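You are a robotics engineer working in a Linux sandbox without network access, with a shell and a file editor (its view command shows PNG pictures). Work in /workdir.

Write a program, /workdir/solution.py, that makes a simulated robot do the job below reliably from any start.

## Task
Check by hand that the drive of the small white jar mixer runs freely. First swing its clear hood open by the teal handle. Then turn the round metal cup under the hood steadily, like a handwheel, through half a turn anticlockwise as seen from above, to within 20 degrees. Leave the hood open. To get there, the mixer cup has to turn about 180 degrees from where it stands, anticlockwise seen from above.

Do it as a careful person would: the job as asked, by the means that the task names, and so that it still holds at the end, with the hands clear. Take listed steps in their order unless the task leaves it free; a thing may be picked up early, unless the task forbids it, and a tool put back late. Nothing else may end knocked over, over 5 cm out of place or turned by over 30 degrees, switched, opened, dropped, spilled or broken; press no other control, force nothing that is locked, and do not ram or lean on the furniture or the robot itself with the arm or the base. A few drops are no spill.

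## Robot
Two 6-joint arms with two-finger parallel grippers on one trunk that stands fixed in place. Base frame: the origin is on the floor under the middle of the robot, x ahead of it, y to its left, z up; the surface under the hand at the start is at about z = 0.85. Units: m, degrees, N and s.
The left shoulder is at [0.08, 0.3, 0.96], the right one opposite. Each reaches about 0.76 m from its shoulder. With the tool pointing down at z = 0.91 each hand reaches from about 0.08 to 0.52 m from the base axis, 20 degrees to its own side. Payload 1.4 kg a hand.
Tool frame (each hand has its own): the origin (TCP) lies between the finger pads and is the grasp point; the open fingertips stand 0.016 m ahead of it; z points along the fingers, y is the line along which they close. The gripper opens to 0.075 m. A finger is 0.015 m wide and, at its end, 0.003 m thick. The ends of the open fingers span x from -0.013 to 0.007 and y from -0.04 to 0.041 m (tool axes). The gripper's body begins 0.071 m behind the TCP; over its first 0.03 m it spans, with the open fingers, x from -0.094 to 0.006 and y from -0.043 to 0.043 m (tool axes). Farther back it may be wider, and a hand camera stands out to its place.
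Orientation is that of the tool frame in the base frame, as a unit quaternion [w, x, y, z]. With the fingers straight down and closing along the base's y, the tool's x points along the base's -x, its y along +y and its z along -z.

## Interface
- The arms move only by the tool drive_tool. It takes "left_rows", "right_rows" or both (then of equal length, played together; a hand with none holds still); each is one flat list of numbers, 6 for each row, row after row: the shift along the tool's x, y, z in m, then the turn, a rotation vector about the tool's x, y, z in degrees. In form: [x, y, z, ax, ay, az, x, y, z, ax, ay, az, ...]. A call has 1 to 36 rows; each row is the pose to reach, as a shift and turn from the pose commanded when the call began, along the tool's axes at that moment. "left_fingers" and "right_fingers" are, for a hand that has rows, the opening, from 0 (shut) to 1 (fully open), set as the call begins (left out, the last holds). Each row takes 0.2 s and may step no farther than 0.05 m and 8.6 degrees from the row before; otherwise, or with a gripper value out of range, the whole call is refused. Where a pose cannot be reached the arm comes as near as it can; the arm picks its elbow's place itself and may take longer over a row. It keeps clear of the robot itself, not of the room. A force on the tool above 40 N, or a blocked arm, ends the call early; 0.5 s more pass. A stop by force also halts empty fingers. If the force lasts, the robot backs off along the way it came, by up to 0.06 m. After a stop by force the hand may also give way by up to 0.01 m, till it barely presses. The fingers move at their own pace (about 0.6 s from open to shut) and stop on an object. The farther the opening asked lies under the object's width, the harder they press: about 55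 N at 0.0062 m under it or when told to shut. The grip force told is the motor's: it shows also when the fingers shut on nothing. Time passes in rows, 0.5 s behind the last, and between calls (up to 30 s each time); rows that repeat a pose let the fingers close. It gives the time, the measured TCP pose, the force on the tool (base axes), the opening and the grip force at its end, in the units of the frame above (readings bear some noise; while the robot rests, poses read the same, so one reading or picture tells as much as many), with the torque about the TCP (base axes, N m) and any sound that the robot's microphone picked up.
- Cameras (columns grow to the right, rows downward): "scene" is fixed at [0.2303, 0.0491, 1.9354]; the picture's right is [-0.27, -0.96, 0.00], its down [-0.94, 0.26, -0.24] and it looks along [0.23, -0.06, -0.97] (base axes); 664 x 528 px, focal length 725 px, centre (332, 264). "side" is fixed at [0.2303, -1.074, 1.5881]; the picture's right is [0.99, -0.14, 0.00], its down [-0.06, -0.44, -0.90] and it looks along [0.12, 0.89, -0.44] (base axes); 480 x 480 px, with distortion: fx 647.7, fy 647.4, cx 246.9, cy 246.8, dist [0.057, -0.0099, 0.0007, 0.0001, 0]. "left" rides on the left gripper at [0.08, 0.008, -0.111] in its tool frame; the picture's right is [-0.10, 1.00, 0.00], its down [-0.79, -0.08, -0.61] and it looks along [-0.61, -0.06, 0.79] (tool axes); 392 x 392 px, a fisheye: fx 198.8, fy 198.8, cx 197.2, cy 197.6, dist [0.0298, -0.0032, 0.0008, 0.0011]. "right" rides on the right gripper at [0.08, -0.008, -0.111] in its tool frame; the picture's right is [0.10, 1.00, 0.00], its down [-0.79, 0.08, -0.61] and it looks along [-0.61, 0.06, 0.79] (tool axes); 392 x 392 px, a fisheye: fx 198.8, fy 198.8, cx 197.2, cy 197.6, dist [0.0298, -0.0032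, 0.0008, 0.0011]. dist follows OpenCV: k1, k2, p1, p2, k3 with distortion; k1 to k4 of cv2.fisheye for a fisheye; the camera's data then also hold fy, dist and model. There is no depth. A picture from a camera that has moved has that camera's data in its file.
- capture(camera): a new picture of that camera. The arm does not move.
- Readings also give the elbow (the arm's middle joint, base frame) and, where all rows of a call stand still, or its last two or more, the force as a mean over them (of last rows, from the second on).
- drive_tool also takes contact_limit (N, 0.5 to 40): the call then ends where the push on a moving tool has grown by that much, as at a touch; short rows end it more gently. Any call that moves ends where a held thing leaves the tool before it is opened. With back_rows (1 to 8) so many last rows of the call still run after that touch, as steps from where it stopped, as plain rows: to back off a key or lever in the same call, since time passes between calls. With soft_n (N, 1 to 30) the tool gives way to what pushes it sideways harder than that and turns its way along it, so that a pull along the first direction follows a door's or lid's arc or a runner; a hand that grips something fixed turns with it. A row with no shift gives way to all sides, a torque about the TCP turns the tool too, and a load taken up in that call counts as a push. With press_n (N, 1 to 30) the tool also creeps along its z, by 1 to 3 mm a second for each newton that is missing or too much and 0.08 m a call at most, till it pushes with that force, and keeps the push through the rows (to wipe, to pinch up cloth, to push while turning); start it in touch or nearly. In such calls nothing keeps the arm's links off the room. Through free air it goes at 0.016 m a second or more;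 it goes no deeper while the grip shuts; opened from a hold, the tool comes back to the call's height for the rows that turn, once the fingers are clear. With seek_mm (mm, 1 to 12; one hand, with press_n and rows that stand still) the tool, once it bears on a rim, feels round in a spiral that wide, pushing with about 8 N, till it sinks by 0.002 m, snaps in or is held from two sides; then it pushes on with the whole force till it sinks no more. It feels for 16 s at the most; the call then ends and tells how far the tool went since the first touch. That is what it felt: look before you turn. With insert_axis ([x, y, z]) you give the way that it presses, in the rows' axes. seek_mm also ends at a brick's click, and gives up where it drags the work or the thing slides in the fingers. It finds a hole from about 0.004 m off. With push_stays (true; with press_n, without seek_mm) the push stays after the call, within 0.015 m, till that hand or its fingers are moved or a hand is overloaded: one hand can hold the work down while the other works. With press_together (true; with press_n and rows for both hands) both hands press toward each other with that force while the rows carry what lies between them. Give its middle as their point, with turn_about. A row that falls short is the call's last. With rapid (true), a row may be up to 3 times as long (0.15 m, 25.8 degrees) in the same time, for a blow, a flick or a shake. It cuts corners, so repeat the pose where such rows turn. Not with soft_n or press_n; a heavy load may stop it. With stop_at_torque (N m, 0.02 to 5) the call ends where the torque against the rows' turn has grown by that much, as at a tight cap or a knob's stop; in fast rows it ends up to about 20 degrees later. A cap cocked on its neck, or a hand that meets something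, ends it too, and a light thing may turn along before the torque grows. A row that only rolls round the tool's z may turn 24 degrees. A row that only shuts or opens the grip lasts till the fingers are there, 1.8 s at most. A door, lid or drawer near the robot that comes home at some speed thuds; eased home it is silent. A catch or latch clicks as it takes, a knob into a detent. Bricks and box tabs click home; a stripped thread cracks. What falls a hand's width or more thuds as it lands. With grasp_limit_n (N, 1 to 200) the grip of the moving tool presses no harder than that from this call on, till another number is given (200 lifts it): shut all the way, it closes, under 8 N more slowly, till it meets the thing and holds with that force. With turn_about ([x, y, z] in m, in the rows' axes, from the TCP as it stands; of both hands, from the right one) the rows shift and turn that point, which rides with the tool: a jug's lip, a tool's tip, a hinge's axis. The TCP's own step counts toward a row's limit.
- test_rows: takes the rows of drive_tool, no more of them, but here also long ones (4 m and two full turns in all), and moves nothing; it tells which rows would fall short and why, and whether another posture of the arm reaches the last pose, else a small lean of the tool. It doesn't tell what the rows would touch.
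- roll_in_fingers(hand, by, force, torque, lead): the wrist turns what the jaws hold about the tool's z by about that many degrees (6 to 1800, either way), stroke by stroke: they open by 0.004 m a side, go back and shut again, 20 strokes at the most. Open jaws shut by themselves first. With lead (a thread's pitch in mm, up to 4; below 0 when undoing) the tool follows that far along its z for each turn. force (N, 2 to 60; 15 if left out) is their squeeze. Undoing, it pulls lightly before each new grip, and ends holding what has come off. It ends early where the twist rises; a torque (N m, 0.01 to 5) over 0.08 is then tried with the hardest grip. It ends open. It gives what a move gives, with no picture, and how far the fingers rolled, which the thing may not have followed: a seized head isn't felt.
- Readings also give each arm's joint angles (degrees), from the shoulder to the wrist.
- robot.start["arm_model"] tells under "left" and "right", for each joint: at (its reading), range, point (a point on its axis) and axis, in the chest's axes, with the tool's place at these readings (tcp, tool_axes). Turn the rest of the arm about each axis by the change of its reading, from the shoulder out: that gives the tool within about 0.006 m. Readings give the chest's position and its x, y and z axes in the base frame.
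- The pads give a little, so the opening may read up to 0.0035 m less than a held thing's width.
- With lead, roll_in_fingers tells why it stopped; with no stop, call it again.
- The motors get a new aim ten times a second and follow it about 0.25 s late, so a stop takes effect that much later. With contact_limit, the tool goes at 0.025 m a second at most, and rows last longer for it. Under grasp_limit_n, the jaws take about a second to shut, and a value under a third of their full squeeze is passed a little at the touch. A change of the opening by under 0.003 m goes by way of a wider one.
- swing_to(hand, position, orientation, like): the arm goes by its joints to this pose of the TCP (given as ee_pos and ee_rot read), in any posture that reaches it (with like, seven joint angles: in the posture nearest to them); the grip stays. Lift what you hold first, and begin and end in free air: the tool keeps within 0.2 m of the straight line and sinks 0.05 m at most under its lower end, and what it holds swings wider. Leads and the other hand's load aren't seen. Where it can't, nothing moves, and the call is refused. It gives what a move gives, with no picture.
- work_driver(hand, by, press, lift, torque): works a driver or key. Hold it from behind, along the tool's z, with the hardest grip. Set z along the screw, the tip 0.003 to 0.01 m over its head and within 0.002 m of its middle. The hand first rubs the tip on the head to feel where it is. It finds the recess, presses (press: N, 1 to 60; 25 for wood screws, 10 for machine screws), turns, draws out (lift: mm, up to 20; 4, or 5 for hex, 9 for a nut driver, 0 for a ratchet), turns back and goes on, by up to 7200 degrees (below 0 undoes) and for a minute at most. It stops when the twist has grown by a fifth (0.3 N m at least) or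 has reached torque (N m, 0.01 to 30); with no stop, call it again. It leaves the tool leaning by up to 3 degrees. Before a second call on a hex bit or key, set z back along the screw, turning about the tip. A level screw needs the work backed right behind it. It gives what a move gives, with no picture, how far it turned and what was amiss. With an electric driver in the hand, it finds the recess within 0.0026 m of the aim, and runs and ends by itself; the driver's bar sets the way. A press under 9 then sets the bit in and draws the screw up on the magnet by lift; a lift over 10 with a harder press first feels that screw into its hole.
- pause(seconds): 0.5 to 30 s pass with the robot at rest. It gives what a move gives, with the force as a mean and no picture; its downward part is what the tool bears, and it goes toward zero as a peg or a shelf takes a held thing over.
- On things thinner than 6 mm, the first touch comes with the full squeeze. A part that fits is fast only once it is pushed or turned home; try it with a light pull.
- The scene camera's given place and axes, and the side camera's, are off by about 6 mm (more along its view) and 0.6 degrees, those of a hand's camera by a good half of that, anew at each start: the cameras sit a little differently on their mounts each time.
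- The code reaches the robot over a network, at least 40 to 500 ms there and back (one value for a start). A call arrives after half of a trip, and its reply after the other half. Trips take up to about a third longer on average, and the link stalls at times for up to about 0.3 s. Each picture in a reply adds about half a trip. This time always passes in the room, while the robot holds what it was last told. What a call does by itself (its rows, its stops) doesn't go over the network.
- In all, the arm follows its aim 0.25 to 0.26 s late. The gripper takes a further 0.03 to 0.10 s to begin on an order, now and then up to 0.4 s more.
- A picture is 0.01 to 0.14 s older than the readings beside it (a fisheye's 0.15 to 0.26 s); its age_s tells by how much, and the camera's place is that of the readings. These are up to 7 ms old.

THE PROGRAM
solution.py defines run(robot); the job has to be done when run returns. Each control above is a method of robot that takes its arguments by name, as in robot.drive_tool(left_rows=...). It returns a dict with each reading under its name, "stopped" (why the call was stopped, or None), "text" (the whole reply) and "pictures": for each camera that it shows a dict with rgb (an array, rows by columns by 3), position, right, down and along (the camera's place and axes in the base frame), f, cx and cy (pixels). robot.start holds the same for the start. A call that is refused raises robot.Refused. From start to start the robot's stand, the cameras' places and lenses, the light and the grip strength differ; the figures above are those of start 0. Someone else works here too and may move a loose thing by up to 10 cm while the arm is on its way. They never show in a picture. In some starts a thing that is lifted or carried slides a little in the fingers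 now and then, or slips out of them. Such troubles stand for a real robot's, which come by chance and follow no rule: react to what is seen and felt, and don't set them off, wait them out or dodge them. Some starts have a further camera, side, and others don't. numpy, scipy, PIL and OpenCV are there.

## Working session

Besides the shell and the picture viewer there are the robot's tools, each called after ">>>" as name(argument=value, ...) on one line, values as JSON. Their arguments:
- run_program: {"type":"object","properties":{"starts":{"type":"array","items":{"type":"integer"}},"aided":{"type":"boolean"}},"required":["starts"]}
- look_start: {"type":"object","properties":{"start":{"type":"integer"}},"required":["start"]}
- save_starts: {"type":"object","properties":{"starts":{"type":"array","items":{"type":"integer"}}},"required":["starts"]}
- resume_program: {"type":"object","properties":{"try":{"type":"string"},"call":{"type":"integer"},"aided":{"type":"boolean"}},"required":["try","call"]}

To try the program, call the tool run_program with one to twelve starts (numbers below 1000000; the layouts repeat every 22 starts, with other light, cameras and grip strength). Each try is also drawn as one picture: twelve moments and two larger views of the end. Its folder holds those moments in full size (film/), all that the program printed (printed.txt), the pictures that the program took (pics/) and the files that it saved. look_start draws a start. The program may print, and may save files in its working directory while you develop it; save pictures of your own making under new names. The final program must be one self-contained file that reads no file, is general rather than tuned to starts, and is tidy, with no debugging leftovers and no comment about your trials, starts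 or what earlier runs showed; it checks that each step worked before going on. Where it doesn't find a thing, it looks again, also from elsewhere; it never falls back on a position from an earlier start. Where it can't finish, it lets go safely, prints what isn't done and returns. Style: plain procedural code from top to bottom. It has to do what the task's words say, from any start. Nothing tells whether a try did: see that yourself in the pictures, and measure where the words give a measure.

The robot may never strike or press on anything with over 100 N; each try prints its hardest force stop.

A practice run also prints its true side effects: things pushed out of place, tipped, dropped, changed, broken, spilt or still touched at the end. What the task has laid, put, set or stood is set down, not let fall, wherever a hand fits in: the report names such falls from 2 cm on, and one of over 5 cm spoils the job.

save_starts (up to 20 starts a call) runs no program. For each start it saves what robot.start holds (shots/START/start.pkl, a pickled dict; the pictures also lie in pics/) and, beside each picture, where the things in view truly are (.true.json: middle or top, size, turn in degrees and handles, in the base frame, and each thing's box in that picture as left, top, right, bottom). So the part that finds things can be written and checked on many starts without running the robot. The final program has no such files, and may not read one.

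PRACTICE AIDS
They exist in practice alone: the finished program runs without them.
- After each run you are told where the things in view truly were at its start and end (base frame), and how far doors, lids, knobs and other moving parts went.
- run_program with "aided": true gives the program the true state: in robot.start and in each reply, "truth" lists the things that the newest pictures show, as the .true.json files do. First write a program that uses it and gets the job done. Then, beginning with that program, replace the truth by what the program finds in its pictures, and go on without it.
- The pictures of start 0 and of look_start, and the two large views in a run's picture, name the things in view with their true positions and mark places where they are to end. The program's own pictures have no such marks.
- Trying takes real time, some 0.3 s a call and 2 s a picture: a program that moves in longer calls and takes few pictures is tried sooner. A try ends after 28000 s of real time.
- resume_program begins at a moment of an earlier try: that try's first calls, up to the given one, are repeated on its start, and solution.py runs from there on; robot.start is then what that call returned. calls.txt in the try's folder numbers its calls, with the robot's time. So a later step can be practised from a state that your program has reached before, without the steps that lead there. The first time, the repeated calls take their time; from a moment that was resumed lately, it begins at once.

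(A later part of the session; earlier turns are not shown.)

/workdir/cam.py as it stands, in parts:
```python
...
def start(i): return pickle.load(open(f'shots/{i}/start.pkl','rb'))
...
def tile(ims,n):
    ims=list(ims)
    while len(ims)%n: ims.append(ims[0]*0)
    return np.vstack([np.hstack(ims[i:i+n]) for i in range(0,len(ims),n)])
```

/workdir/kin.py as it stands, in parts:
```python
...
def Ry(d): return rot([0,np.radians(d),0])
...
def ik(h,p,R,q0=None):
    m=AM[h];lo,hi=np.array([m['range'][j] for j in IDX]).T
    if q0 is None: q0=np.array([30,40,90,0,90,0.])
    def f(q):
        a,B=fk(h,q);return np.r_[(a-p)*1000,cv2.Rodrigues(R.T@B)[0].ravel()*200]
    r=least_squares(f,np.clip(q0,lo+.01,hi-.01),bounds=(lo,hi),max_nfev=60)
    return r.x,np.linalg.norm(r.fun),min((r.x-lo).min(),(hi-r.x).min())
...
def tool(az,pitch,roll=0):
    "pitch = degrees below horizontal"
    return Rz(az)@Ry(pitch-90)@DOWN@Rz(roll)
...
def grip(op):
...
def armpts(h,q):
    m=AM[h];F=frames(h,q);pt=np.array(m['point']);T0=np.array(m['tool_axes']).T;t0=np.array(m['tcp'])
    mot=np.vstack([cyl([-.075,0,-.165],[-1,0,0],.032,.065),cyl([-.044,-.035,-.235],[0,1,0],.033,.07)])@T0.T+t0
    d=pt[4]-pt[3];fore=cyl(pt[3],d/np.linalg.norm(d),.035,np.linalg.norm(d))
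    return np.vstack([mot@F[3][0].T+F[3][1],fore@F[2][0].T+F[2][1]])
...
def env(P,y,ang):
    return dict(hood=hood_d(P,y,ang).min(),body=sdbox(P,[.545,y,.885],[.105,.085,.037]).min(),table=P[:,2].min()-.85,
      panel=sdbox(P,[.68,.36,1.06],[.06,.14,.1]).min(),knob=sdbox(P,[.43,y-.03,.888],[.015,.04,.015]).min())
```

```bash
cd /workdir; cat > t4.py <<'E'
from kin import *
G=np.vstack([grip(.03),grip(.01)])
print(tool(0,0,90),tool(0,0,-90))
for h,y,roll in (('left',.005,90),('left',.005,-90),('left',.055,90),('left',.055,-90)):
  for p0,p1 in ((45,15),(35,25)):
    print(h,y,roll,'pitch',p0,p1);q=None
    for ang in (0,20,40,60,80):
        R=tool(0,p0+(p1-p0)*ang/80,roll);p=np.array([.632,y,.955])+Ry(ang)@[-.171,0,.03]+R@[.004,0,-.004]
        q,e,mg=ik(h,p,R,q);P=np.vstack([G@R.T+p,armpts(h,q)])
        print('  ',ang,q.round(0),'err %.0f'%e,{k:round(v*1000) for k,v in env(P,y,ang).items()})
E
python3 t4.py
```

```text
[[-0.  0.  1.]
 [ 1.  0.  0.]
 [-0.  1. -0.]] [[-0. -0.  1.]
 [-1.  0.  0.]
 [-0. -1. -0.]]
left 0.005 90 pitch 45 15
   0 [ 50.  28.  81.  38. 123. -50.] err 0 {'hood': 2, 'body': 42, 'table': 114, 'panel': 245, 'knob': 62}
   20 [ 49.  27.  75.  38. 127. -55.] err 0 {'hood': 7, 'body': 98, 'table': 170, 'panel': 236, 'knob': 122}
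   40 [ 47.  30.  67.  34. 129. -62.] err 0 {'hood': 8, 'body': 144, 'table': 216, 'panel': 211, 'knob': 170}
   60 [ 43.  36.  57.  27. 129. -70.] err 0 {'hood': 3, 'body': 173, 'table': 245, 'panel': 175, 'knob': 204}
   80 [ 39.  46.  45.  18. 128. -78.] err 0 {'hood': 2, 'body': 176, 'table': 248, 'panel': 138, 'knob': 223}
left 0.005 90 pitch 35 25
   0 [ 52.  25.  93.  21. 130. -54.] err 0 {'hood': 3, 'body': 41, 'table': 113, 'panel': 247, 'knob': 62}
   20 [ 50.  25.  82.  28. 130. -57.] err 0 {'hood': 8, 'body': 98, 'table': 170, 'panel': 236, 'knob': 123}
   40 [ 47.  30.  67.  34. 129. -62.] err 0 {'hood': 8, 'body': 144, 'table': 216, 'panel': 211, 'knob': 170}
   60 [ 43.  41.  44.  40. 127. -67.] err 0 {'hood': 3, 'body': 175, 'table': 247, 'panel': 172, 'knob': 209}
   80 [ 39.  59.  14.  46. 124. -73.] err 9 {'hood': 1, 'body': 185, 'table': 218, 'panel': 135, 'knob': 238}
left 0.005 -90 pitch 45 15
   0 [ 41.  14. 102.  25. 117. 118.] err 12 {'hood': 2, 'body': 42, 'table': 114, 'panel': 205, 'knob': 62}
   20 [ 42.  13.  95.  27. 122. 118.] err 1 {'hood': 7, 'body': 98, 'table': 170, 'panel': 196, 'knob': 122}
   40 [ 39.  16.  87.  24. 123. 112.] err 0 {'hood': 8, 'body': 144, 'table': 216, 'panel': 174, 'knob': 170}
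   60 [ 36.  22.  79.  16. 123. 105.] err 0 {'hood': 3, 'body': 173, 'table': 245, 'panel': 148, 'knob': 204}
   80 [ 32.  32.  70.   6. 121.  99.] err 0 {'hood': 2, 'body': 176, 'table': 248, 'panel': 131, 'knob': 223}
left 0.005 -90 pitch 35 25
   0 [ 44.  12. 112.  10. 124. 118.] err 3 {'hood': 3, 'body': 41, 'table': 113, 'panel': 214, 'knob': 62}
   20 [ 43.  11. 101.  19. 125. 116.] err 0 {'hood': 8, 'body': 98, 'table': 170, 'panel': 200, 'knob': 123}
   40 [ 39.  16.  87.  24. 123. 112.] err 0 {'hood': 8, 'body': 144, 'table': 216, 'panel': 174, 'knob': 170}
   60 [ 35.  25.  71.  27. 121. 108.] err 0 {'hood': 3, 'body': 175, 'table': 247, 'panel': 146, 'knob': 209}
   80 [ 31.  38.  51.  30. 118. 104.] err 0 {'hood': 1, 'body': 185, 'table': 257, 'panel': 130, 'knob': 238}
left 0.055 90 pitch 45 15
   0 [ 45.  20.  94.  31. 120. -54.] err 0 {'hood': 2, 'body': 42, 'table': 114, 'panel': 207, 'knob': 62}
   20 [ 45.  18.  88.  31. 124. -59.] err 0 {'hood': 7, 'body': 98, 'table': 170, 'panel': 194, 'knob': 122}
   40 [ 42.  21.  81.  27. 126. -66.] err 0 {'hood': 8, 'body': 144, 'table': 216, 'panel': 174, 'knob': 170}
   60 [ 39.  27.  72.  19. 125. -73.] err 0 {'hood': 3, 'body': 173, 'table': 245, 'panel': 151, 'knob': 204}
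   80 [ 35.  36.  63.   9. 124. -80.] err 0 {'hood': 2, 'body': 176, 'table': 248, 'panel': 104, 'knob': 223}
left 0.055 90 pitch 35 25
   0 [ 47.  17. 105.  14. 127. -58.] err 0 {'hood': 3, 'body': 41, 'table': 113, 'panel': 207, 'knob': 62}
   20 [ 46.  16.  95.  22. 127. -61.] err 0 {'hood': 8, 'body': 98, 'table': 170, 'panel': 194, 'knob': 123}
   40 [ 42.  21.  81.  27. 126. -66.] err 0 {'hood': 8, 'body': 144, 'table': 216, 'panel': 174, 'knob': 170}
   60 [ 38.  30.  63.  31. 123. -70.] err 0 {'hood': 3, 'body': 175, 'table': 247, 'panel': 147, 'knob': 209}
   80 [ 34.  44.  39.  36. 121. -74.] err 0 {'hood': 1, 'body': 185, 'table': 257, 'panel': 100, 'knob': 238}
left 0.055 -90 pitch 45 15
   0 [ 36.   8. 109.  24. 115. 117.] err 0 {'hood': 2, 'body': 42, 'table': 114, 'panel': 178, 'knob': 62}
   20 [ 36.   6. 104.  24. 118. 114.] err 0 {'hood': 7, 'body': 98, 'table': 170, 'panel': 167, 'knob': 122}
   40 [ 33.   9.  96.  20. 118. 108.] err 0 {'hood': 8, 'body': 144, 'table': 216, 'panel': 141, 'knob': 170}
   60 [ 30.  16.  88.  12. 118. 102.] err 0 {'hood': 3, 'body': 173, 'table': 245, 'panel': 108, 'knob': 204}
   80 [ 27.  25.  79.   2. 116.  97.] err 0 {'hood': 2, 'body': 176, 'table': 248, 'panel': 83, 'knob': 223}
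left 0.055 -90 pitch 35 25
   0 [ 38.   5. 120.   7. 120. 114.] err 0 {'hood': 3, 'body': 41, 'table': 113, 'panel': 188, 'knob': 62}
   20 [ 36.   4. 110.  15. 120. 112.] err 0 {'hood': 8, 'body': 98, 'table': 170, 'panel': 172, 'knob': 123}
   40 [ 33.   9.  96.  20. 118. 108.] err 0 {'hood': 8, 'body': 144, 'table': 216, 'panel': 141, 'knob': 170}
   60 [ 30.  18.  81.  22. 116. 105.] err 0 {'hood': 3, 'body': 175, 'table': 247, 'panel': 105, 'knob': 209}
   80 [ 26.  30.  63.  24. 114. 102.] err 0 {'hood': 1, 'body': 185, 'table': 257, 'panel': 82, 'knob': 238}
```

```bash
cd /workdir; cat > solution.py <<'E'
import numpy as np, cv2, pickle
from scipy.spatial.transform import Rotation as Ro
def rot(v): return cv2.Rodrigues(np.asarray(v,float))[0]
def Rz(d): return rot([0,0,np.radians(d)])
def Ry(d): return rot([0,np.radians(d),0])
DOWN=np.diag([-1.,1,-1])
def tool(az,pitch,roll=0): return Rz(az)@Ry(pitch-90)@DOWN@Rz(roll)
def quat(R):
    x,y,z,w=Ro.from_matrix(R).as_quat();return [w,x,y,z]
def run(robot):
    log=[]
    T={t['name']:t for t in robot.start['truth']} if isinstance(robot.start['truth'],list) else None
    print(type(robot.start['truth']))
    y=T['mixer cup']['centre'][1]
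    r=robot.drive_tool(left_rows=[v for k in range(1,6) for v in (0,0,-.035*k,0,0,0)]);print(r['text'],list(r['pictures']),list(r))
    for p,R in [([.40,y+.1,1.08],tool(-30,75)),([.42,y,1.06],tool(0,70)),([.40,y,1.04],tool(0,50)),([.37,y,.97],tool(0,37)),([.42,y,1.02],tool(0,40,90)),([.42,y,1.02],tool(-10,40,-80)),([.43,y+.13,1.0],tool(-50,45)),([.50,y+.13,1.03],tool(-70,50)),([.40,y+.2,1.08],tool(-30,75))]:
        try:
            r=robot.swing_to(hand='left',position=list(p),orientation=quat(R))
        except robot.Refused as e:
            print('refused',e);continue
        q=r['left_ee_rot'];M=Ro.from_quat([*q[1:],q[0]]).as_matrix()
        print(r['t'],np.round(np.array(r['left_ee_pos'])-p,4),np.degrees(cv2.Rodrigues(M@R.T)[0].ravel()).round(1),r['left_joint angles'],r['left_force'],r['stopped'])
        r=robot.pause(seconds=.5)
        q=r['left_ee_rot'];M=Ro.from_quat([*q[1:],q[0]]).as_matrix()
        print(r['t'],np.round(np.array(r['left_ee_pos'])-p,4),np.degrees(cv2.Rodrigues(M@R.T)[0].ravel()).round(1),r['left_joint angles'],r['left_force'],r['stopped'])
        c=robot.capture(camera='left');log.append((r,c))
        log.append((r,robot.capture(camera='scene')))
        log.append((r,robot.capture(camera='side')))
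    print(c['text'],list(c))
    pickle.dump(log,open('log.pkl','wb'))
E
```

```text
(no output)
```

>>> run_program(starts=[2], aided=true)

```text
start 2: the program ran to its end; ended at 32 s after 38 calls; force stops 0; side effects: none; picture: runs/003_start2/film.png
truly, at the start (base frame, m): mixer hood middle [0.55, 0.005, 0.977], turned to -0.0 degrees (shut 0.0, open 80.0); mixer cup middle [0.55, 0.005, 0.94], turned to -0.0 degrees (shut 0.0, open 360.0); sponge middle [0.57, -0.35, 0.866]; crucible middle [0.583, 0.255, 0.872], turned -90.0 degrees; firing tray middle [0.585, 0.23, 0.857], turned -92.0 degrees; crucible middle [0.583, 0.21, 0.872], turned -53.0 degrees; jar mixer cord middle [0.606, -0.155, 0.863]; mixer time dial middle [0.429, -0.044, 0.888], turned to 0.0 degrees (shut 0.0, open 90.0); jar mixer plug middle [0.663, -0.21, 0.945], turned -90.0 degrees; cell light switch middle [0.647, 0.265, 1.016], turned to 90.0 degrees (shut 0.0, open 90.0); back button middle [0.652, 0.375, 1.018], slid to -0.0 (shut 0.0, open 0.004); cell power switch middle [0.648, 0.21, 1.016], turned to 90.0 degrees (shut 0.0, open 90.0); mixer start button middle [0.434, -0.003, 0.89], slid to -0.0 (shut 0.0, open 0.004); emergency stop button middle [0.63, 0.21, 1.093], slid to 0.0 (shut 0.0, open 0.008); cleaner spray bottle middle [0.715, -0.372, 0.985], turned 0.0 degrees; jar mixer middle [0.545, 0.005, 0.9], turned -90.0 degrees
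truly, at the end (base frame, m): mixer hood middle [0.55, 0.005, 0.977], turned to -0.0 degrees (shut 0.0, open 80.0); mixer cup middle [0.55, 0.005, 0.94], turned to -0.0 degrees (shut 0.0, open 360.0); sponge middle [0.57, -0.35, 0.866]; emergency stop button middle [0.63, 0.21, 1.093], slid to 0.0 (shut 0.0, open 0.008); cell power switch middle [0.648, 0.21, 1.016], turned to 90.0 degrees (shut 0.0, open 90.0); jar mixer cord middle [0.606, -0.155, 0.863]; mixer time dial middle [0.429, -0.044, 0.888], turned to 0.0 degrees (shut 0.0, open 90.0); cell light switch middle [0.647, 0.265, 1.016], turned to 90.0 degrees (shut 0.0, open 90.0); crucible middle [0.583, 0.21, 0.872], turned -53.0 degrees; jar mixer plug middle [0.663, -0.21, 0.945], turned -90.0 degrees; mixer start button middle [0.434, -0.003, 0.89], slid to -0.0 (shut 0.0, open 0.004); crucible middle [0.583, 0.255, 0.872], turned -90.0 degrees; next button middle [0.652, 0.32, 1.018], slid to -0.0 (shut 0.0, open 0.004); firing tray middle [0.585, 0.23, 0.857], turned -92.0 degrees; jar mixer middle [0.545, 0.005, 0.9], turned -90.0 degrees; back button middle [0.652, 0.375, 1.018], slid to -0.0 (shut 0.0, open 0.004)
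truly, parts that move: mixer hood turns from 0 (shut) to 80 (open) degrees: -0 at the start, -0 to -0 on the way, -0 at the end; mixer cup turns from 0 (shut) to 360 (open) degrees: -0 at the start, -0 to -0 on the way, -0 at the end; mixer time dial turns from 0 (shut) to 90 (open) degrees: 0 at the start, 0 to 0 on the way, 0 at the end; cell light switch turns from 0 (shut) to 90 (open) degrees: 90 at the start, 90 to 90 on the way, 90 at the end; back button slides from 0 (shut) to 4 (open) mm: -0 at the start, -0 to -0 on the way, -0 at the end; cell power switch turns from 0 (shut) to 90 (open) degrees: 90 at the start, 90 to 90 on the way, 90 at the end; mixer start button slides from 0 (shut) to 4 (open) mm: -0 at the start, -0 to -0 on the way, -0 at the end; emergency stop button slides from 0 (shut) to 8 (open) mm: 0 at the start, 0 to 0 on the way, 0 at the end
ing: 0.075
right_grasp_force: 0.1
right_joint angles: [-0.3, 26.8, 0.0, 93.3, 59.6, 90.5, -0.3]
right_elbow: [0.199, -0.301, 1.1959]
left joints allow a turn about the tool's z of: [120.0, -120.0]
chest position: [-0.0001, -0.0, 0.9601]
chest axes: [[1.0, 0.0, 0.0], [0.0, 1.0, 0.0], [0.0, 0.0, 1.0]] [] ['stopped', 'text', 't', 'left_ee_pos', 'left_ee_rot', 'left_force', 'left_ft_torque', 'left_opening', 'left_grasp_force', 'left_joint angles', 'left_elbow', 'left hand out of reach, approached as far as the arm can', 'right_ee_pos', 'right_ee_rot', 'right_force', 'right_ft_torque', 'right_opening', 'right_grasp_force', 'right_joint angles', 'right_elbow', "left joints allow a turn about the tool's z of", 'chest position', 'chest axes', 'truth', 'pictures']
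refused it found no way there; nothing moved
refused it found no way there; nothing moved
3.6 [-0.0013 -0.0023 -0.007 ] [ 0.3  0.8 -0.8] [48.0, 21.6, 0.0, 71.0, 58.7, 117.8, 39.9] [-0.8, 1.7, -2.7] None
4.9 [-0.0014 -0.0025 -0.007 ] [ 0.3  0.8 -0.6] [48.0, 21.6, 0.0, 71.0, 58.7, 117.8, 40.0] [-1.1, -1.0, -3.2] None
7.7 [ 0.0023 -0.0018 -0.0019] [-0.2  0.4 -0.2] [55.1, 11.1, 0.0, 105.5, 26.4, 130.5, 40.9] [4.0, -4.6, 1.7] None
9.0 [ 0.0014 -0.0012 -0.0027] [-0.   0.5 -0.3] [55.1, 11.0, 0.0, 105.8, 26.4, 130.5, 40.9] [2.5, -3.3, 0.8] None
11.8 [-0.0006  0.0023  0.0011] [ 0.  -0.3  0.2] [55.5, 21.3, 0.0, 86.4, 38.1, 129.4, -46.8] [-3.8, 7.5, -3.4] None
13.1 [-0.0004  0.0025  0.0013] [-0.1 -0.3  0.3] [55.5, 21.3, 0.0, 86.4, 38.1, 129.4, -46.8] [-2.8, 4.7, 0.2] None
16.3 [-0.0001 -0.0016 -0.0026] [ 0.3  0.3 -0.2] [43.3, 4.1, 0.0, 108.6, 22.8, 114.7, 102.6] [2.9, -4.5, 1.7] None
17.5 [ 0.     -0.0015 -0.0027] [ 0.5  0.4 -0.3] [43.3, 4.1, 0.0, 108.6, 22.8, 114.8, 102.5] [1.4, -3.2, 1.2] None
20.6 [-0.0005 -0.0002 -0.0057] [0.3 0.7 0.3] [17.6, 2.8, 0.0, 106.1, 31.7, 68.1, -23.9] [3.3, -1.5, 0.2] None
22.0 [-0.0004 -0.0003 -0.0057] [0.3 0.7 0.4] [17.6, 2.8, 0.0, 106.1, 31.7, 68.1, -23.9] [0.5, -0.3, -1.2] None
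25.0 [-0.0011 -0.0008  0.0043] [-0.  -0.6  0.2] [13.2, 29.0, 0.0, 59.7, 65.9, 57.6, -49.4] [-7.4, 0.4, -3.0] None
26.3 [-0.0011 -0.0007  0.0044] [-0.  -0.6  0.2] [13.2, 29.0, 0.0, 59.7, 65.9, 57.6, -49.4] [-1.8, -0.7, -0.6] None
28.9 [ 0.0013  0.0008 -0.0036] [-0.1 -0.3  0.1] [15.5, 19.3, 0.0, 58.5, 87.4, 86.4, -14.0] [-3.1, 1.9, -3.5] None
30.1 [ 0.0012  0.0007 -0.0036] [-0.1 -0.3  0.1] [15.4, 19.2, 0.0, 58.5, 87.4, 86.3, -14.0] [-0.2, 1.1, -1.6] None
taken ['stopped', 'text', 'taken', 'truth', 'pictures']
```

```bash
cd /workdir; ls runs/003_start2 runs/003_start2/*/ | head -90; head -30 runs/003_start2/printed.txt; cat runs/003_start2/calls.txt | head -12; cat > t5.py <<'E'
from cam import *
import glob,sys
fs=sorted(glob.glob(sys.argv[1]+'/pics/*_'+sys.argv[2]+'.png'))
print(fs)
ims=[cv2.resize(cv2.imread(f),None,fx=float(sys.argv[3]),fy=float(sys.argv[3]),interpolation=cv2.INTER_CUBIC) for f in fs]
cv2.imwrite('v/s_'+sys.argv[2]+'.png',tile(ims,int(sys.argv[4])))
E
python3 t5.py runs/003_start2 left 1.25 4
```

```text
runs/003_start2:
calls.txt
film
film.png
log.pkl
pics
printed.txt
solution.py

runs/003_start2/film/:
00_0s.png
01_5s.png
02_6s.png
03_6s.png
04_10s.png
05_14s.png
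06_18s.png
07_23s.png
08_27s.png
09_27s.png
10_31s.png
11_32s.png

runs/003_start2/pics/:
000_left.json
000_left.png
000_right.json
000_right.png
000_scene.json
000_scene.png
000_side.json
000_side.png
006_left.json
006_left.png
008_scene.json
008_scene.png
009_side.json
009_side.png
012_left.json
012_left.png
013_scene.json
013_scene.png
014_side.json
014_side.png
017_left.json
017_left.png
018_scene.json
018_scene.png
019_side.json
019_side.png
022_left.json
022_left.png
023_scene.json
023_scene.png
024_side.json
024_side.png
027_left.json
027_left.png
028_scene.json
028_scene.png
029_side.json
029_side.png
032_left.json
032_left.png
033_scene.json
033_scene.png
034_side.json
034_side.png
037_left.json
037_left.png
038_scene.json
038_scene.png
039_side.json
039_side.png
<class 'list'>
t: 1.5
left_ee_pos: [0.3941, 0.3012, 1.0041]
left_ee_rot: [-0.01, 0.002, 1.0, 0.003]
left_force: [-4.4, 0.1, -2.5]
left_ft_torque: [-0.04, -0.05, -0.03]
left_opening: 0.075
left_grasp_force: 0.0
left_joint angles: [0.0, 25.8, 0.0, 67.6, 87.8, 90.3, -0.3]
left_elbow: [0.195, 0.2999, 1.198]
left hand out of reach, approached as far as the arm can: row 4 (row 4: joint 4 at its end (1 is at the shoulder); short by 0.027 m and 0.0 degrees)
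right_ee_pos: [0.3981, -0.3033, 0.8844]
right_ee_rot: [0.003, 0.0, 1.0, -0.004]
right_force: [0.4, 0.6, -0.4]
right_ft_torque: [0.0, -0.01, 0.01]
right_opening: 0.075
right_grasp_force: 0.1
right_joint angles: [-0.3, 26.8, 0.0, 93.3, 59.6, 90.5, -0.3]
right_elbow: [0.199, -0.301, 1.1959]
left joints allow a turn about the tool's z of: [120.0, -120.0]
chest position: [-0.0001, -0.0, 0.9601]
chest axes: [[1.0, 0.0, 0.0], [0.0, 1.0, 0.0], [0.0, 0.0, 1.0]] [] ['stopped', 'text', 't', 'left_ee_pos', 'left_ee_rot', 'left_force', 'left_ft_torque', 'left_opening', 'left_grasp_force', 'left_joint angles', 'left_elbow', 'left hand out of reach, approached as far as the arm can', 'right_ee_pos', 'right_ee_rot', 'right_force', 'right_ft_torque', 'right_opening', 'right_grasp_force', 'right_joint angles', 'right_elbow', "left joints allow a turn about the tool's z of", 'chest position', 'chest axes', 'truth', 'pictures']
refused it found no way there; nothing moved
refused it found no way there; nothing moved
3.6 [-0.0013 -0.0023 -0.007 ] [ 0.3  0.8 -0.8] [48.0, 21.6, 0.0, 71.0, 58.7, 117.8, 39.9] [-0.8, 1.7, -2.7] None
4.9 [-0.0014 -0.0025 -0.007 ] [ 0.3  0.8 -0.6] [48.0, 21.6, 0.0, 71.0, 58.7, 117.8, 40.0] [-1.1, -1.0, -3.2] None
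7.7 [ 0.0023 -0.0018 -0.0019] [-0.2  0.4 -0.2] [55.1, 11.1, 0.0, 105.5, 26.4, 130.5, 40.9] [4.0, -4.6, 1.7] None
9.0 [ 0.0014 -0.0012 -0.0027] [-0.   0.5 -0.3] [55.1, 11.0, 0.0, 105.8, 26.4, 130.5, 40.9] [2.5, -3.3, 0.8] None
11.8 [-0.0006  0.0023  0.0011] [ 0.  -0.3  0.2] [55.5, 21.3, 0.0, 86.4, 38.1, 129.4, -46.8] [-3.8, 7.5, -3.4] None
13.1 [-0.0004  0.0025  0.0013] [-0.1 -0.3  0.3] [55.5, 21.3, 0.0, 86.4, 38.1, 129.4, -46.8] [-2.8, 4.7, 0.2] None
1 1.5 s drive_tool
2 3.6 s swing_to
3 4.9 s pause
4 5.4 s capture
5 5.8 s capture
6 6.2 s capture
7 7.7 s swing_to
8 9.0 s pause
9 9.3 s capture
10 9.7 s capture
11 10.1 s capture
12 11.8 s swing_to
['runs/003_start2/pics/000_left.png', 'runs/003_start2/pics/006_left.png', 'runs/003_start2/pics/012_left.png', 'runs/003_start2/pics/017_left.png', 'runs/003_start2/pics/022_left.png', 'runs/003_start2/pics/027_left.png', 'runs/003_start2/pics/032_left.png', 'runs/003_start2/pics/037_left.png']
```

View /workdir/v/s_left.png

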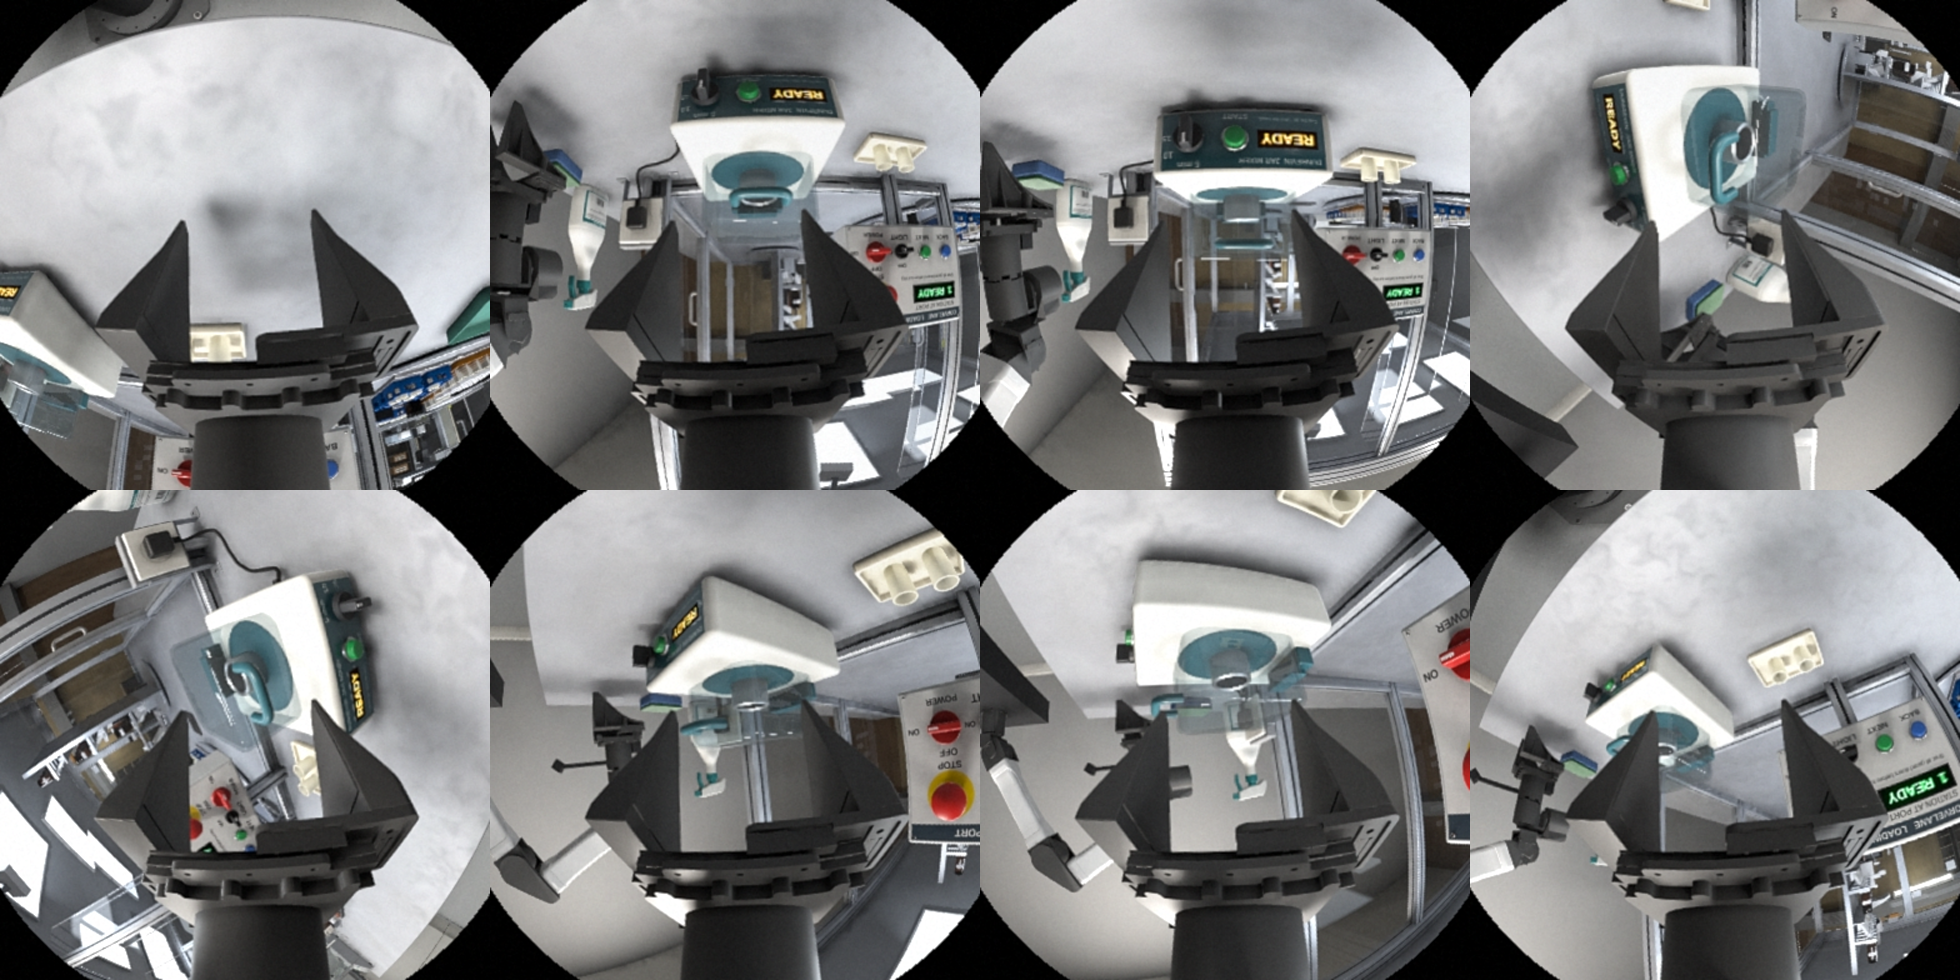

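```bash
cd /workdir; cat > t6.py <<'E'
from cam import *
ims=[]
for n,(x,y) in {'006':(120,40),'012':(110,50),'017':(85,30),'022':(130,40),'027':(100,40),'032':(100,30)}.items():
    im=cv2.imread(f'runs/003_start2/pics/{n}_left.png')[y:y+180,x:x+190]
    ims.append(cv2.resize(im,None,fx=3.4,fy=3.4,interpolation=cv2.INTER_CUBIC))
cv2.imwrite('v/s.png',tile(ims,3))
E
python3 t6.py
```

```text
(no output)
```

View /workdir/v/s.png

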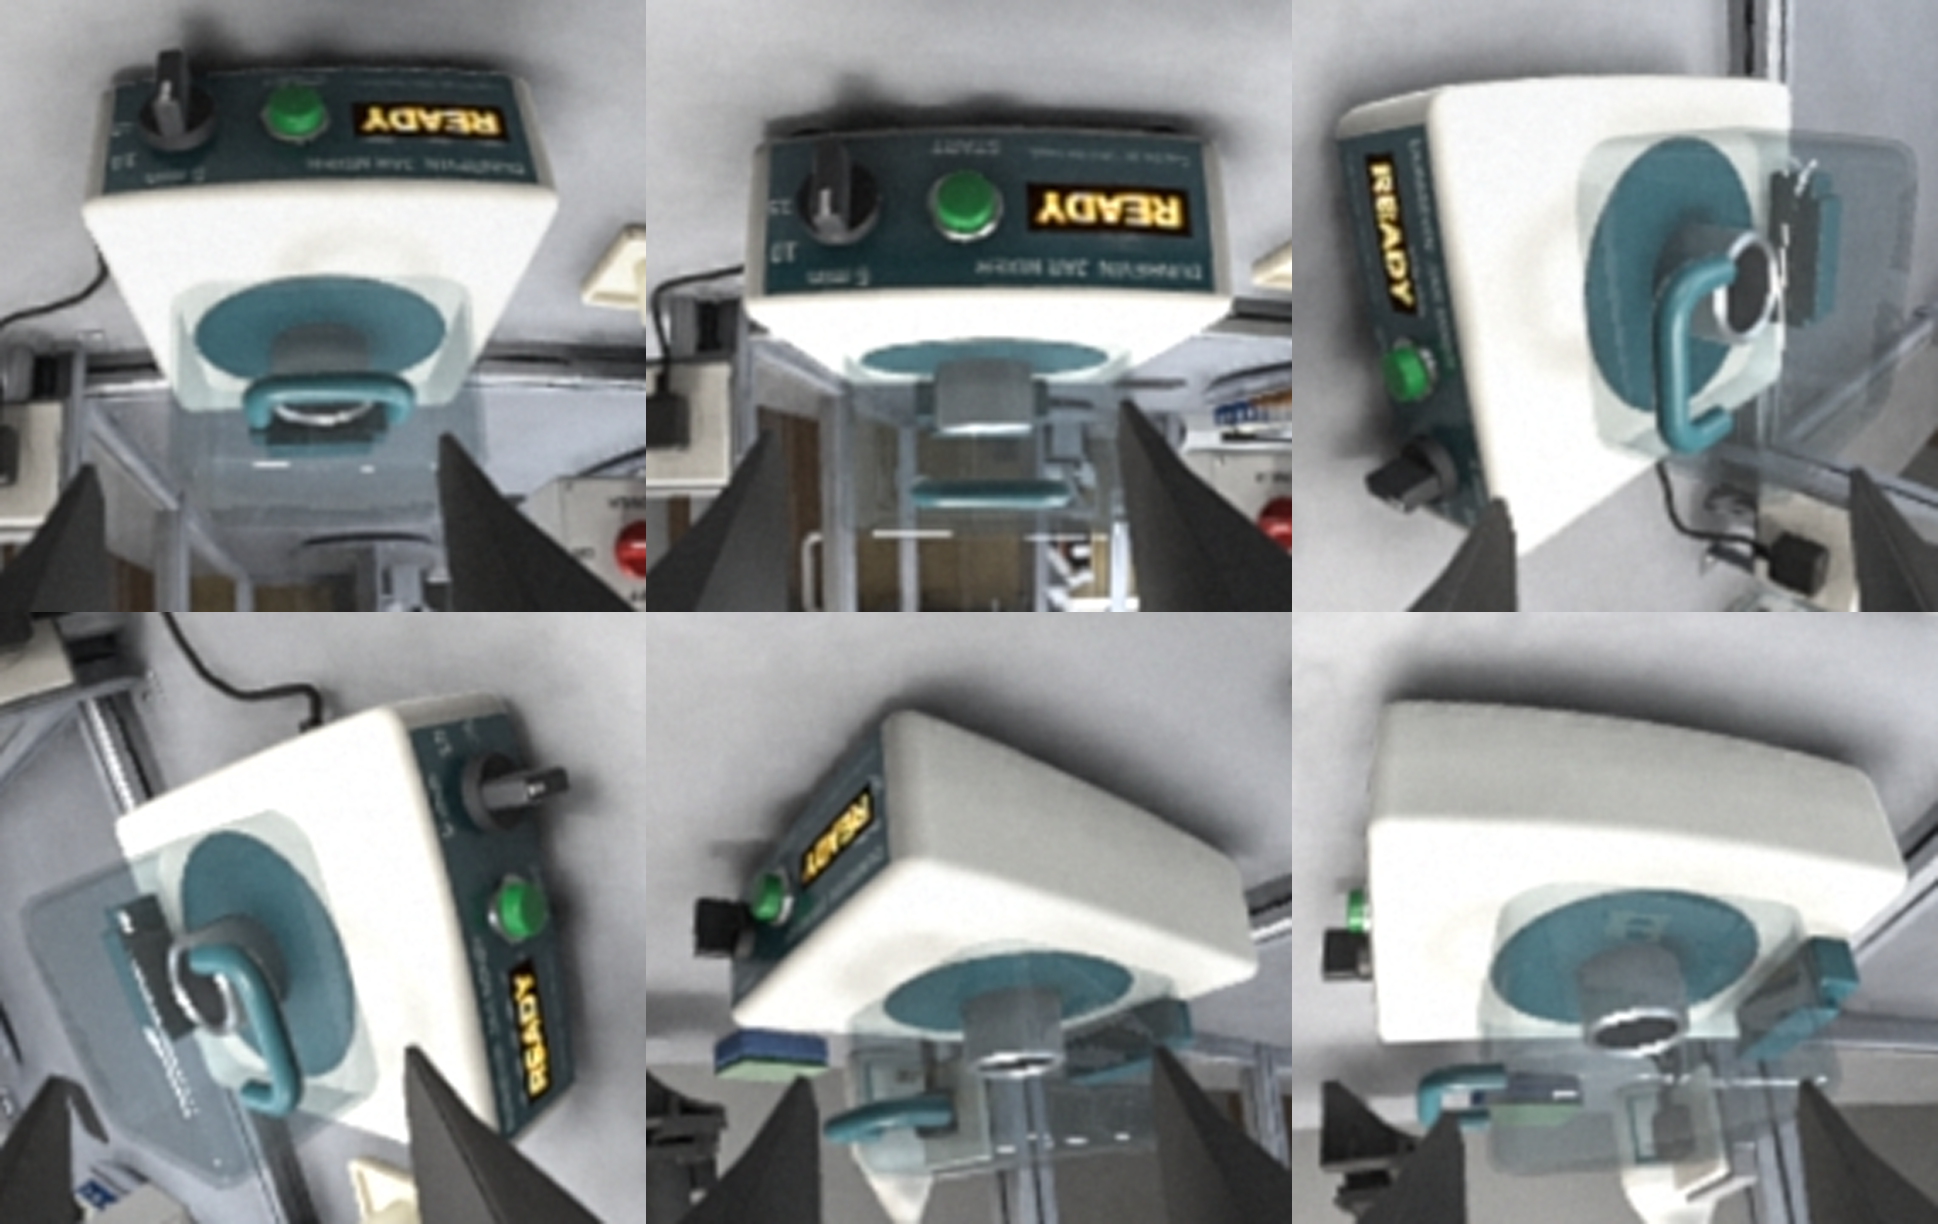

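```bash
cd /workdir; cat > t7.py <<'E'
from cam import *
log=pickle.load(open('runs/003_start2/log.pkl','rb'))
ims=[]
for r,c in log[::3][:4]+[log[1]]:
    p=list(c['pictures'].values())[0];im=cv2.GaussianBlur(p['rgb'].astype(np.float32),(0,0),.7)[:392,:392]
    R,G,B=im.transpose(2,0,1)
    t=(np.minimum(G,B)-R)/(R+G+B+30);g=(G-np.maximum(R,B))/(R+G+B+30)
    ims.append(np.vstack([np.clip(t*1200+40,0,255),np.clip(g*800+40,0,255)]))
cv2.imwrite('v/s.png',np.hstack(ims))
print(log[0][0]['truth'][:3]); print(log[0][1]['truth'][:3])
E
python3 t7.py
```

```text
[{'name': 'mixer hood', 'centre': [0.55, 0.005, 0.977], 'handles': [[0.461, 0.005, 0.985]], 'moves': 'turns', 'axis': [0.0, 1.0, 0.0], 'pivot': [0.632, 0.005, 0.955], 'now': -0.0, 'shut_open': [0.0, 80.0]}, {'name': 'mixer cup', 'centre': [0.55, 0.005, 0.94], 'moves': 'turns', 'axis': [0.0, 0.0, 1.0], 'pivot': [0.55, 0.005, 0.928], 'now': -0.0, 'shut_open': [0.0, 360.0]}, {'name': 'mixer start button', 'centre': [0.434, -0.003, 0.89], 'handles': [[0.429, -0.003, 0.89]], 'moves': 'slides', 'axis': [1.0, 0.0, 0.0], 'now': -0.0, 'shut_open': [0.0, 0.004]}]
[{'name': 'mixer hood', 'centre': [0.55, 0.005, 0.977], 'handles': [[0.461, 0.005, 0.985]], 'moves': 'turns', 'axis': [0.0, 1.0, 0.0], 'pivot': [0.632, 0.005, 0.955], 'now': -0.0, 'shut_open': [0.0, 80.0]}, {'name': 'mixer cup', 'centre': [0.55, 0.005, 0.94], 'moves': 'turns', 'axis': [0.0, 0.0, 1.0], 'pivot': [0.55, 0.005, 0.928], 'now': -0.0, 'shut_open': [0.0, 360.0]}, {'name': 'mixer start button', 'centre': [0.434, -0.003, 0.89], 'handles': [[0.429, -0.003, 0.89]], 'moves': 'slides', 'axis': [1.0, 0.0, 0.0], 'now': -0.0, 'shut_open': [0.0, 0.004]}][ WARN:0@0.049] global loadsave.cpp:1063 imwrite_ Unsupported depth image for selected encoder is fallbacked to CV_8U.
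```

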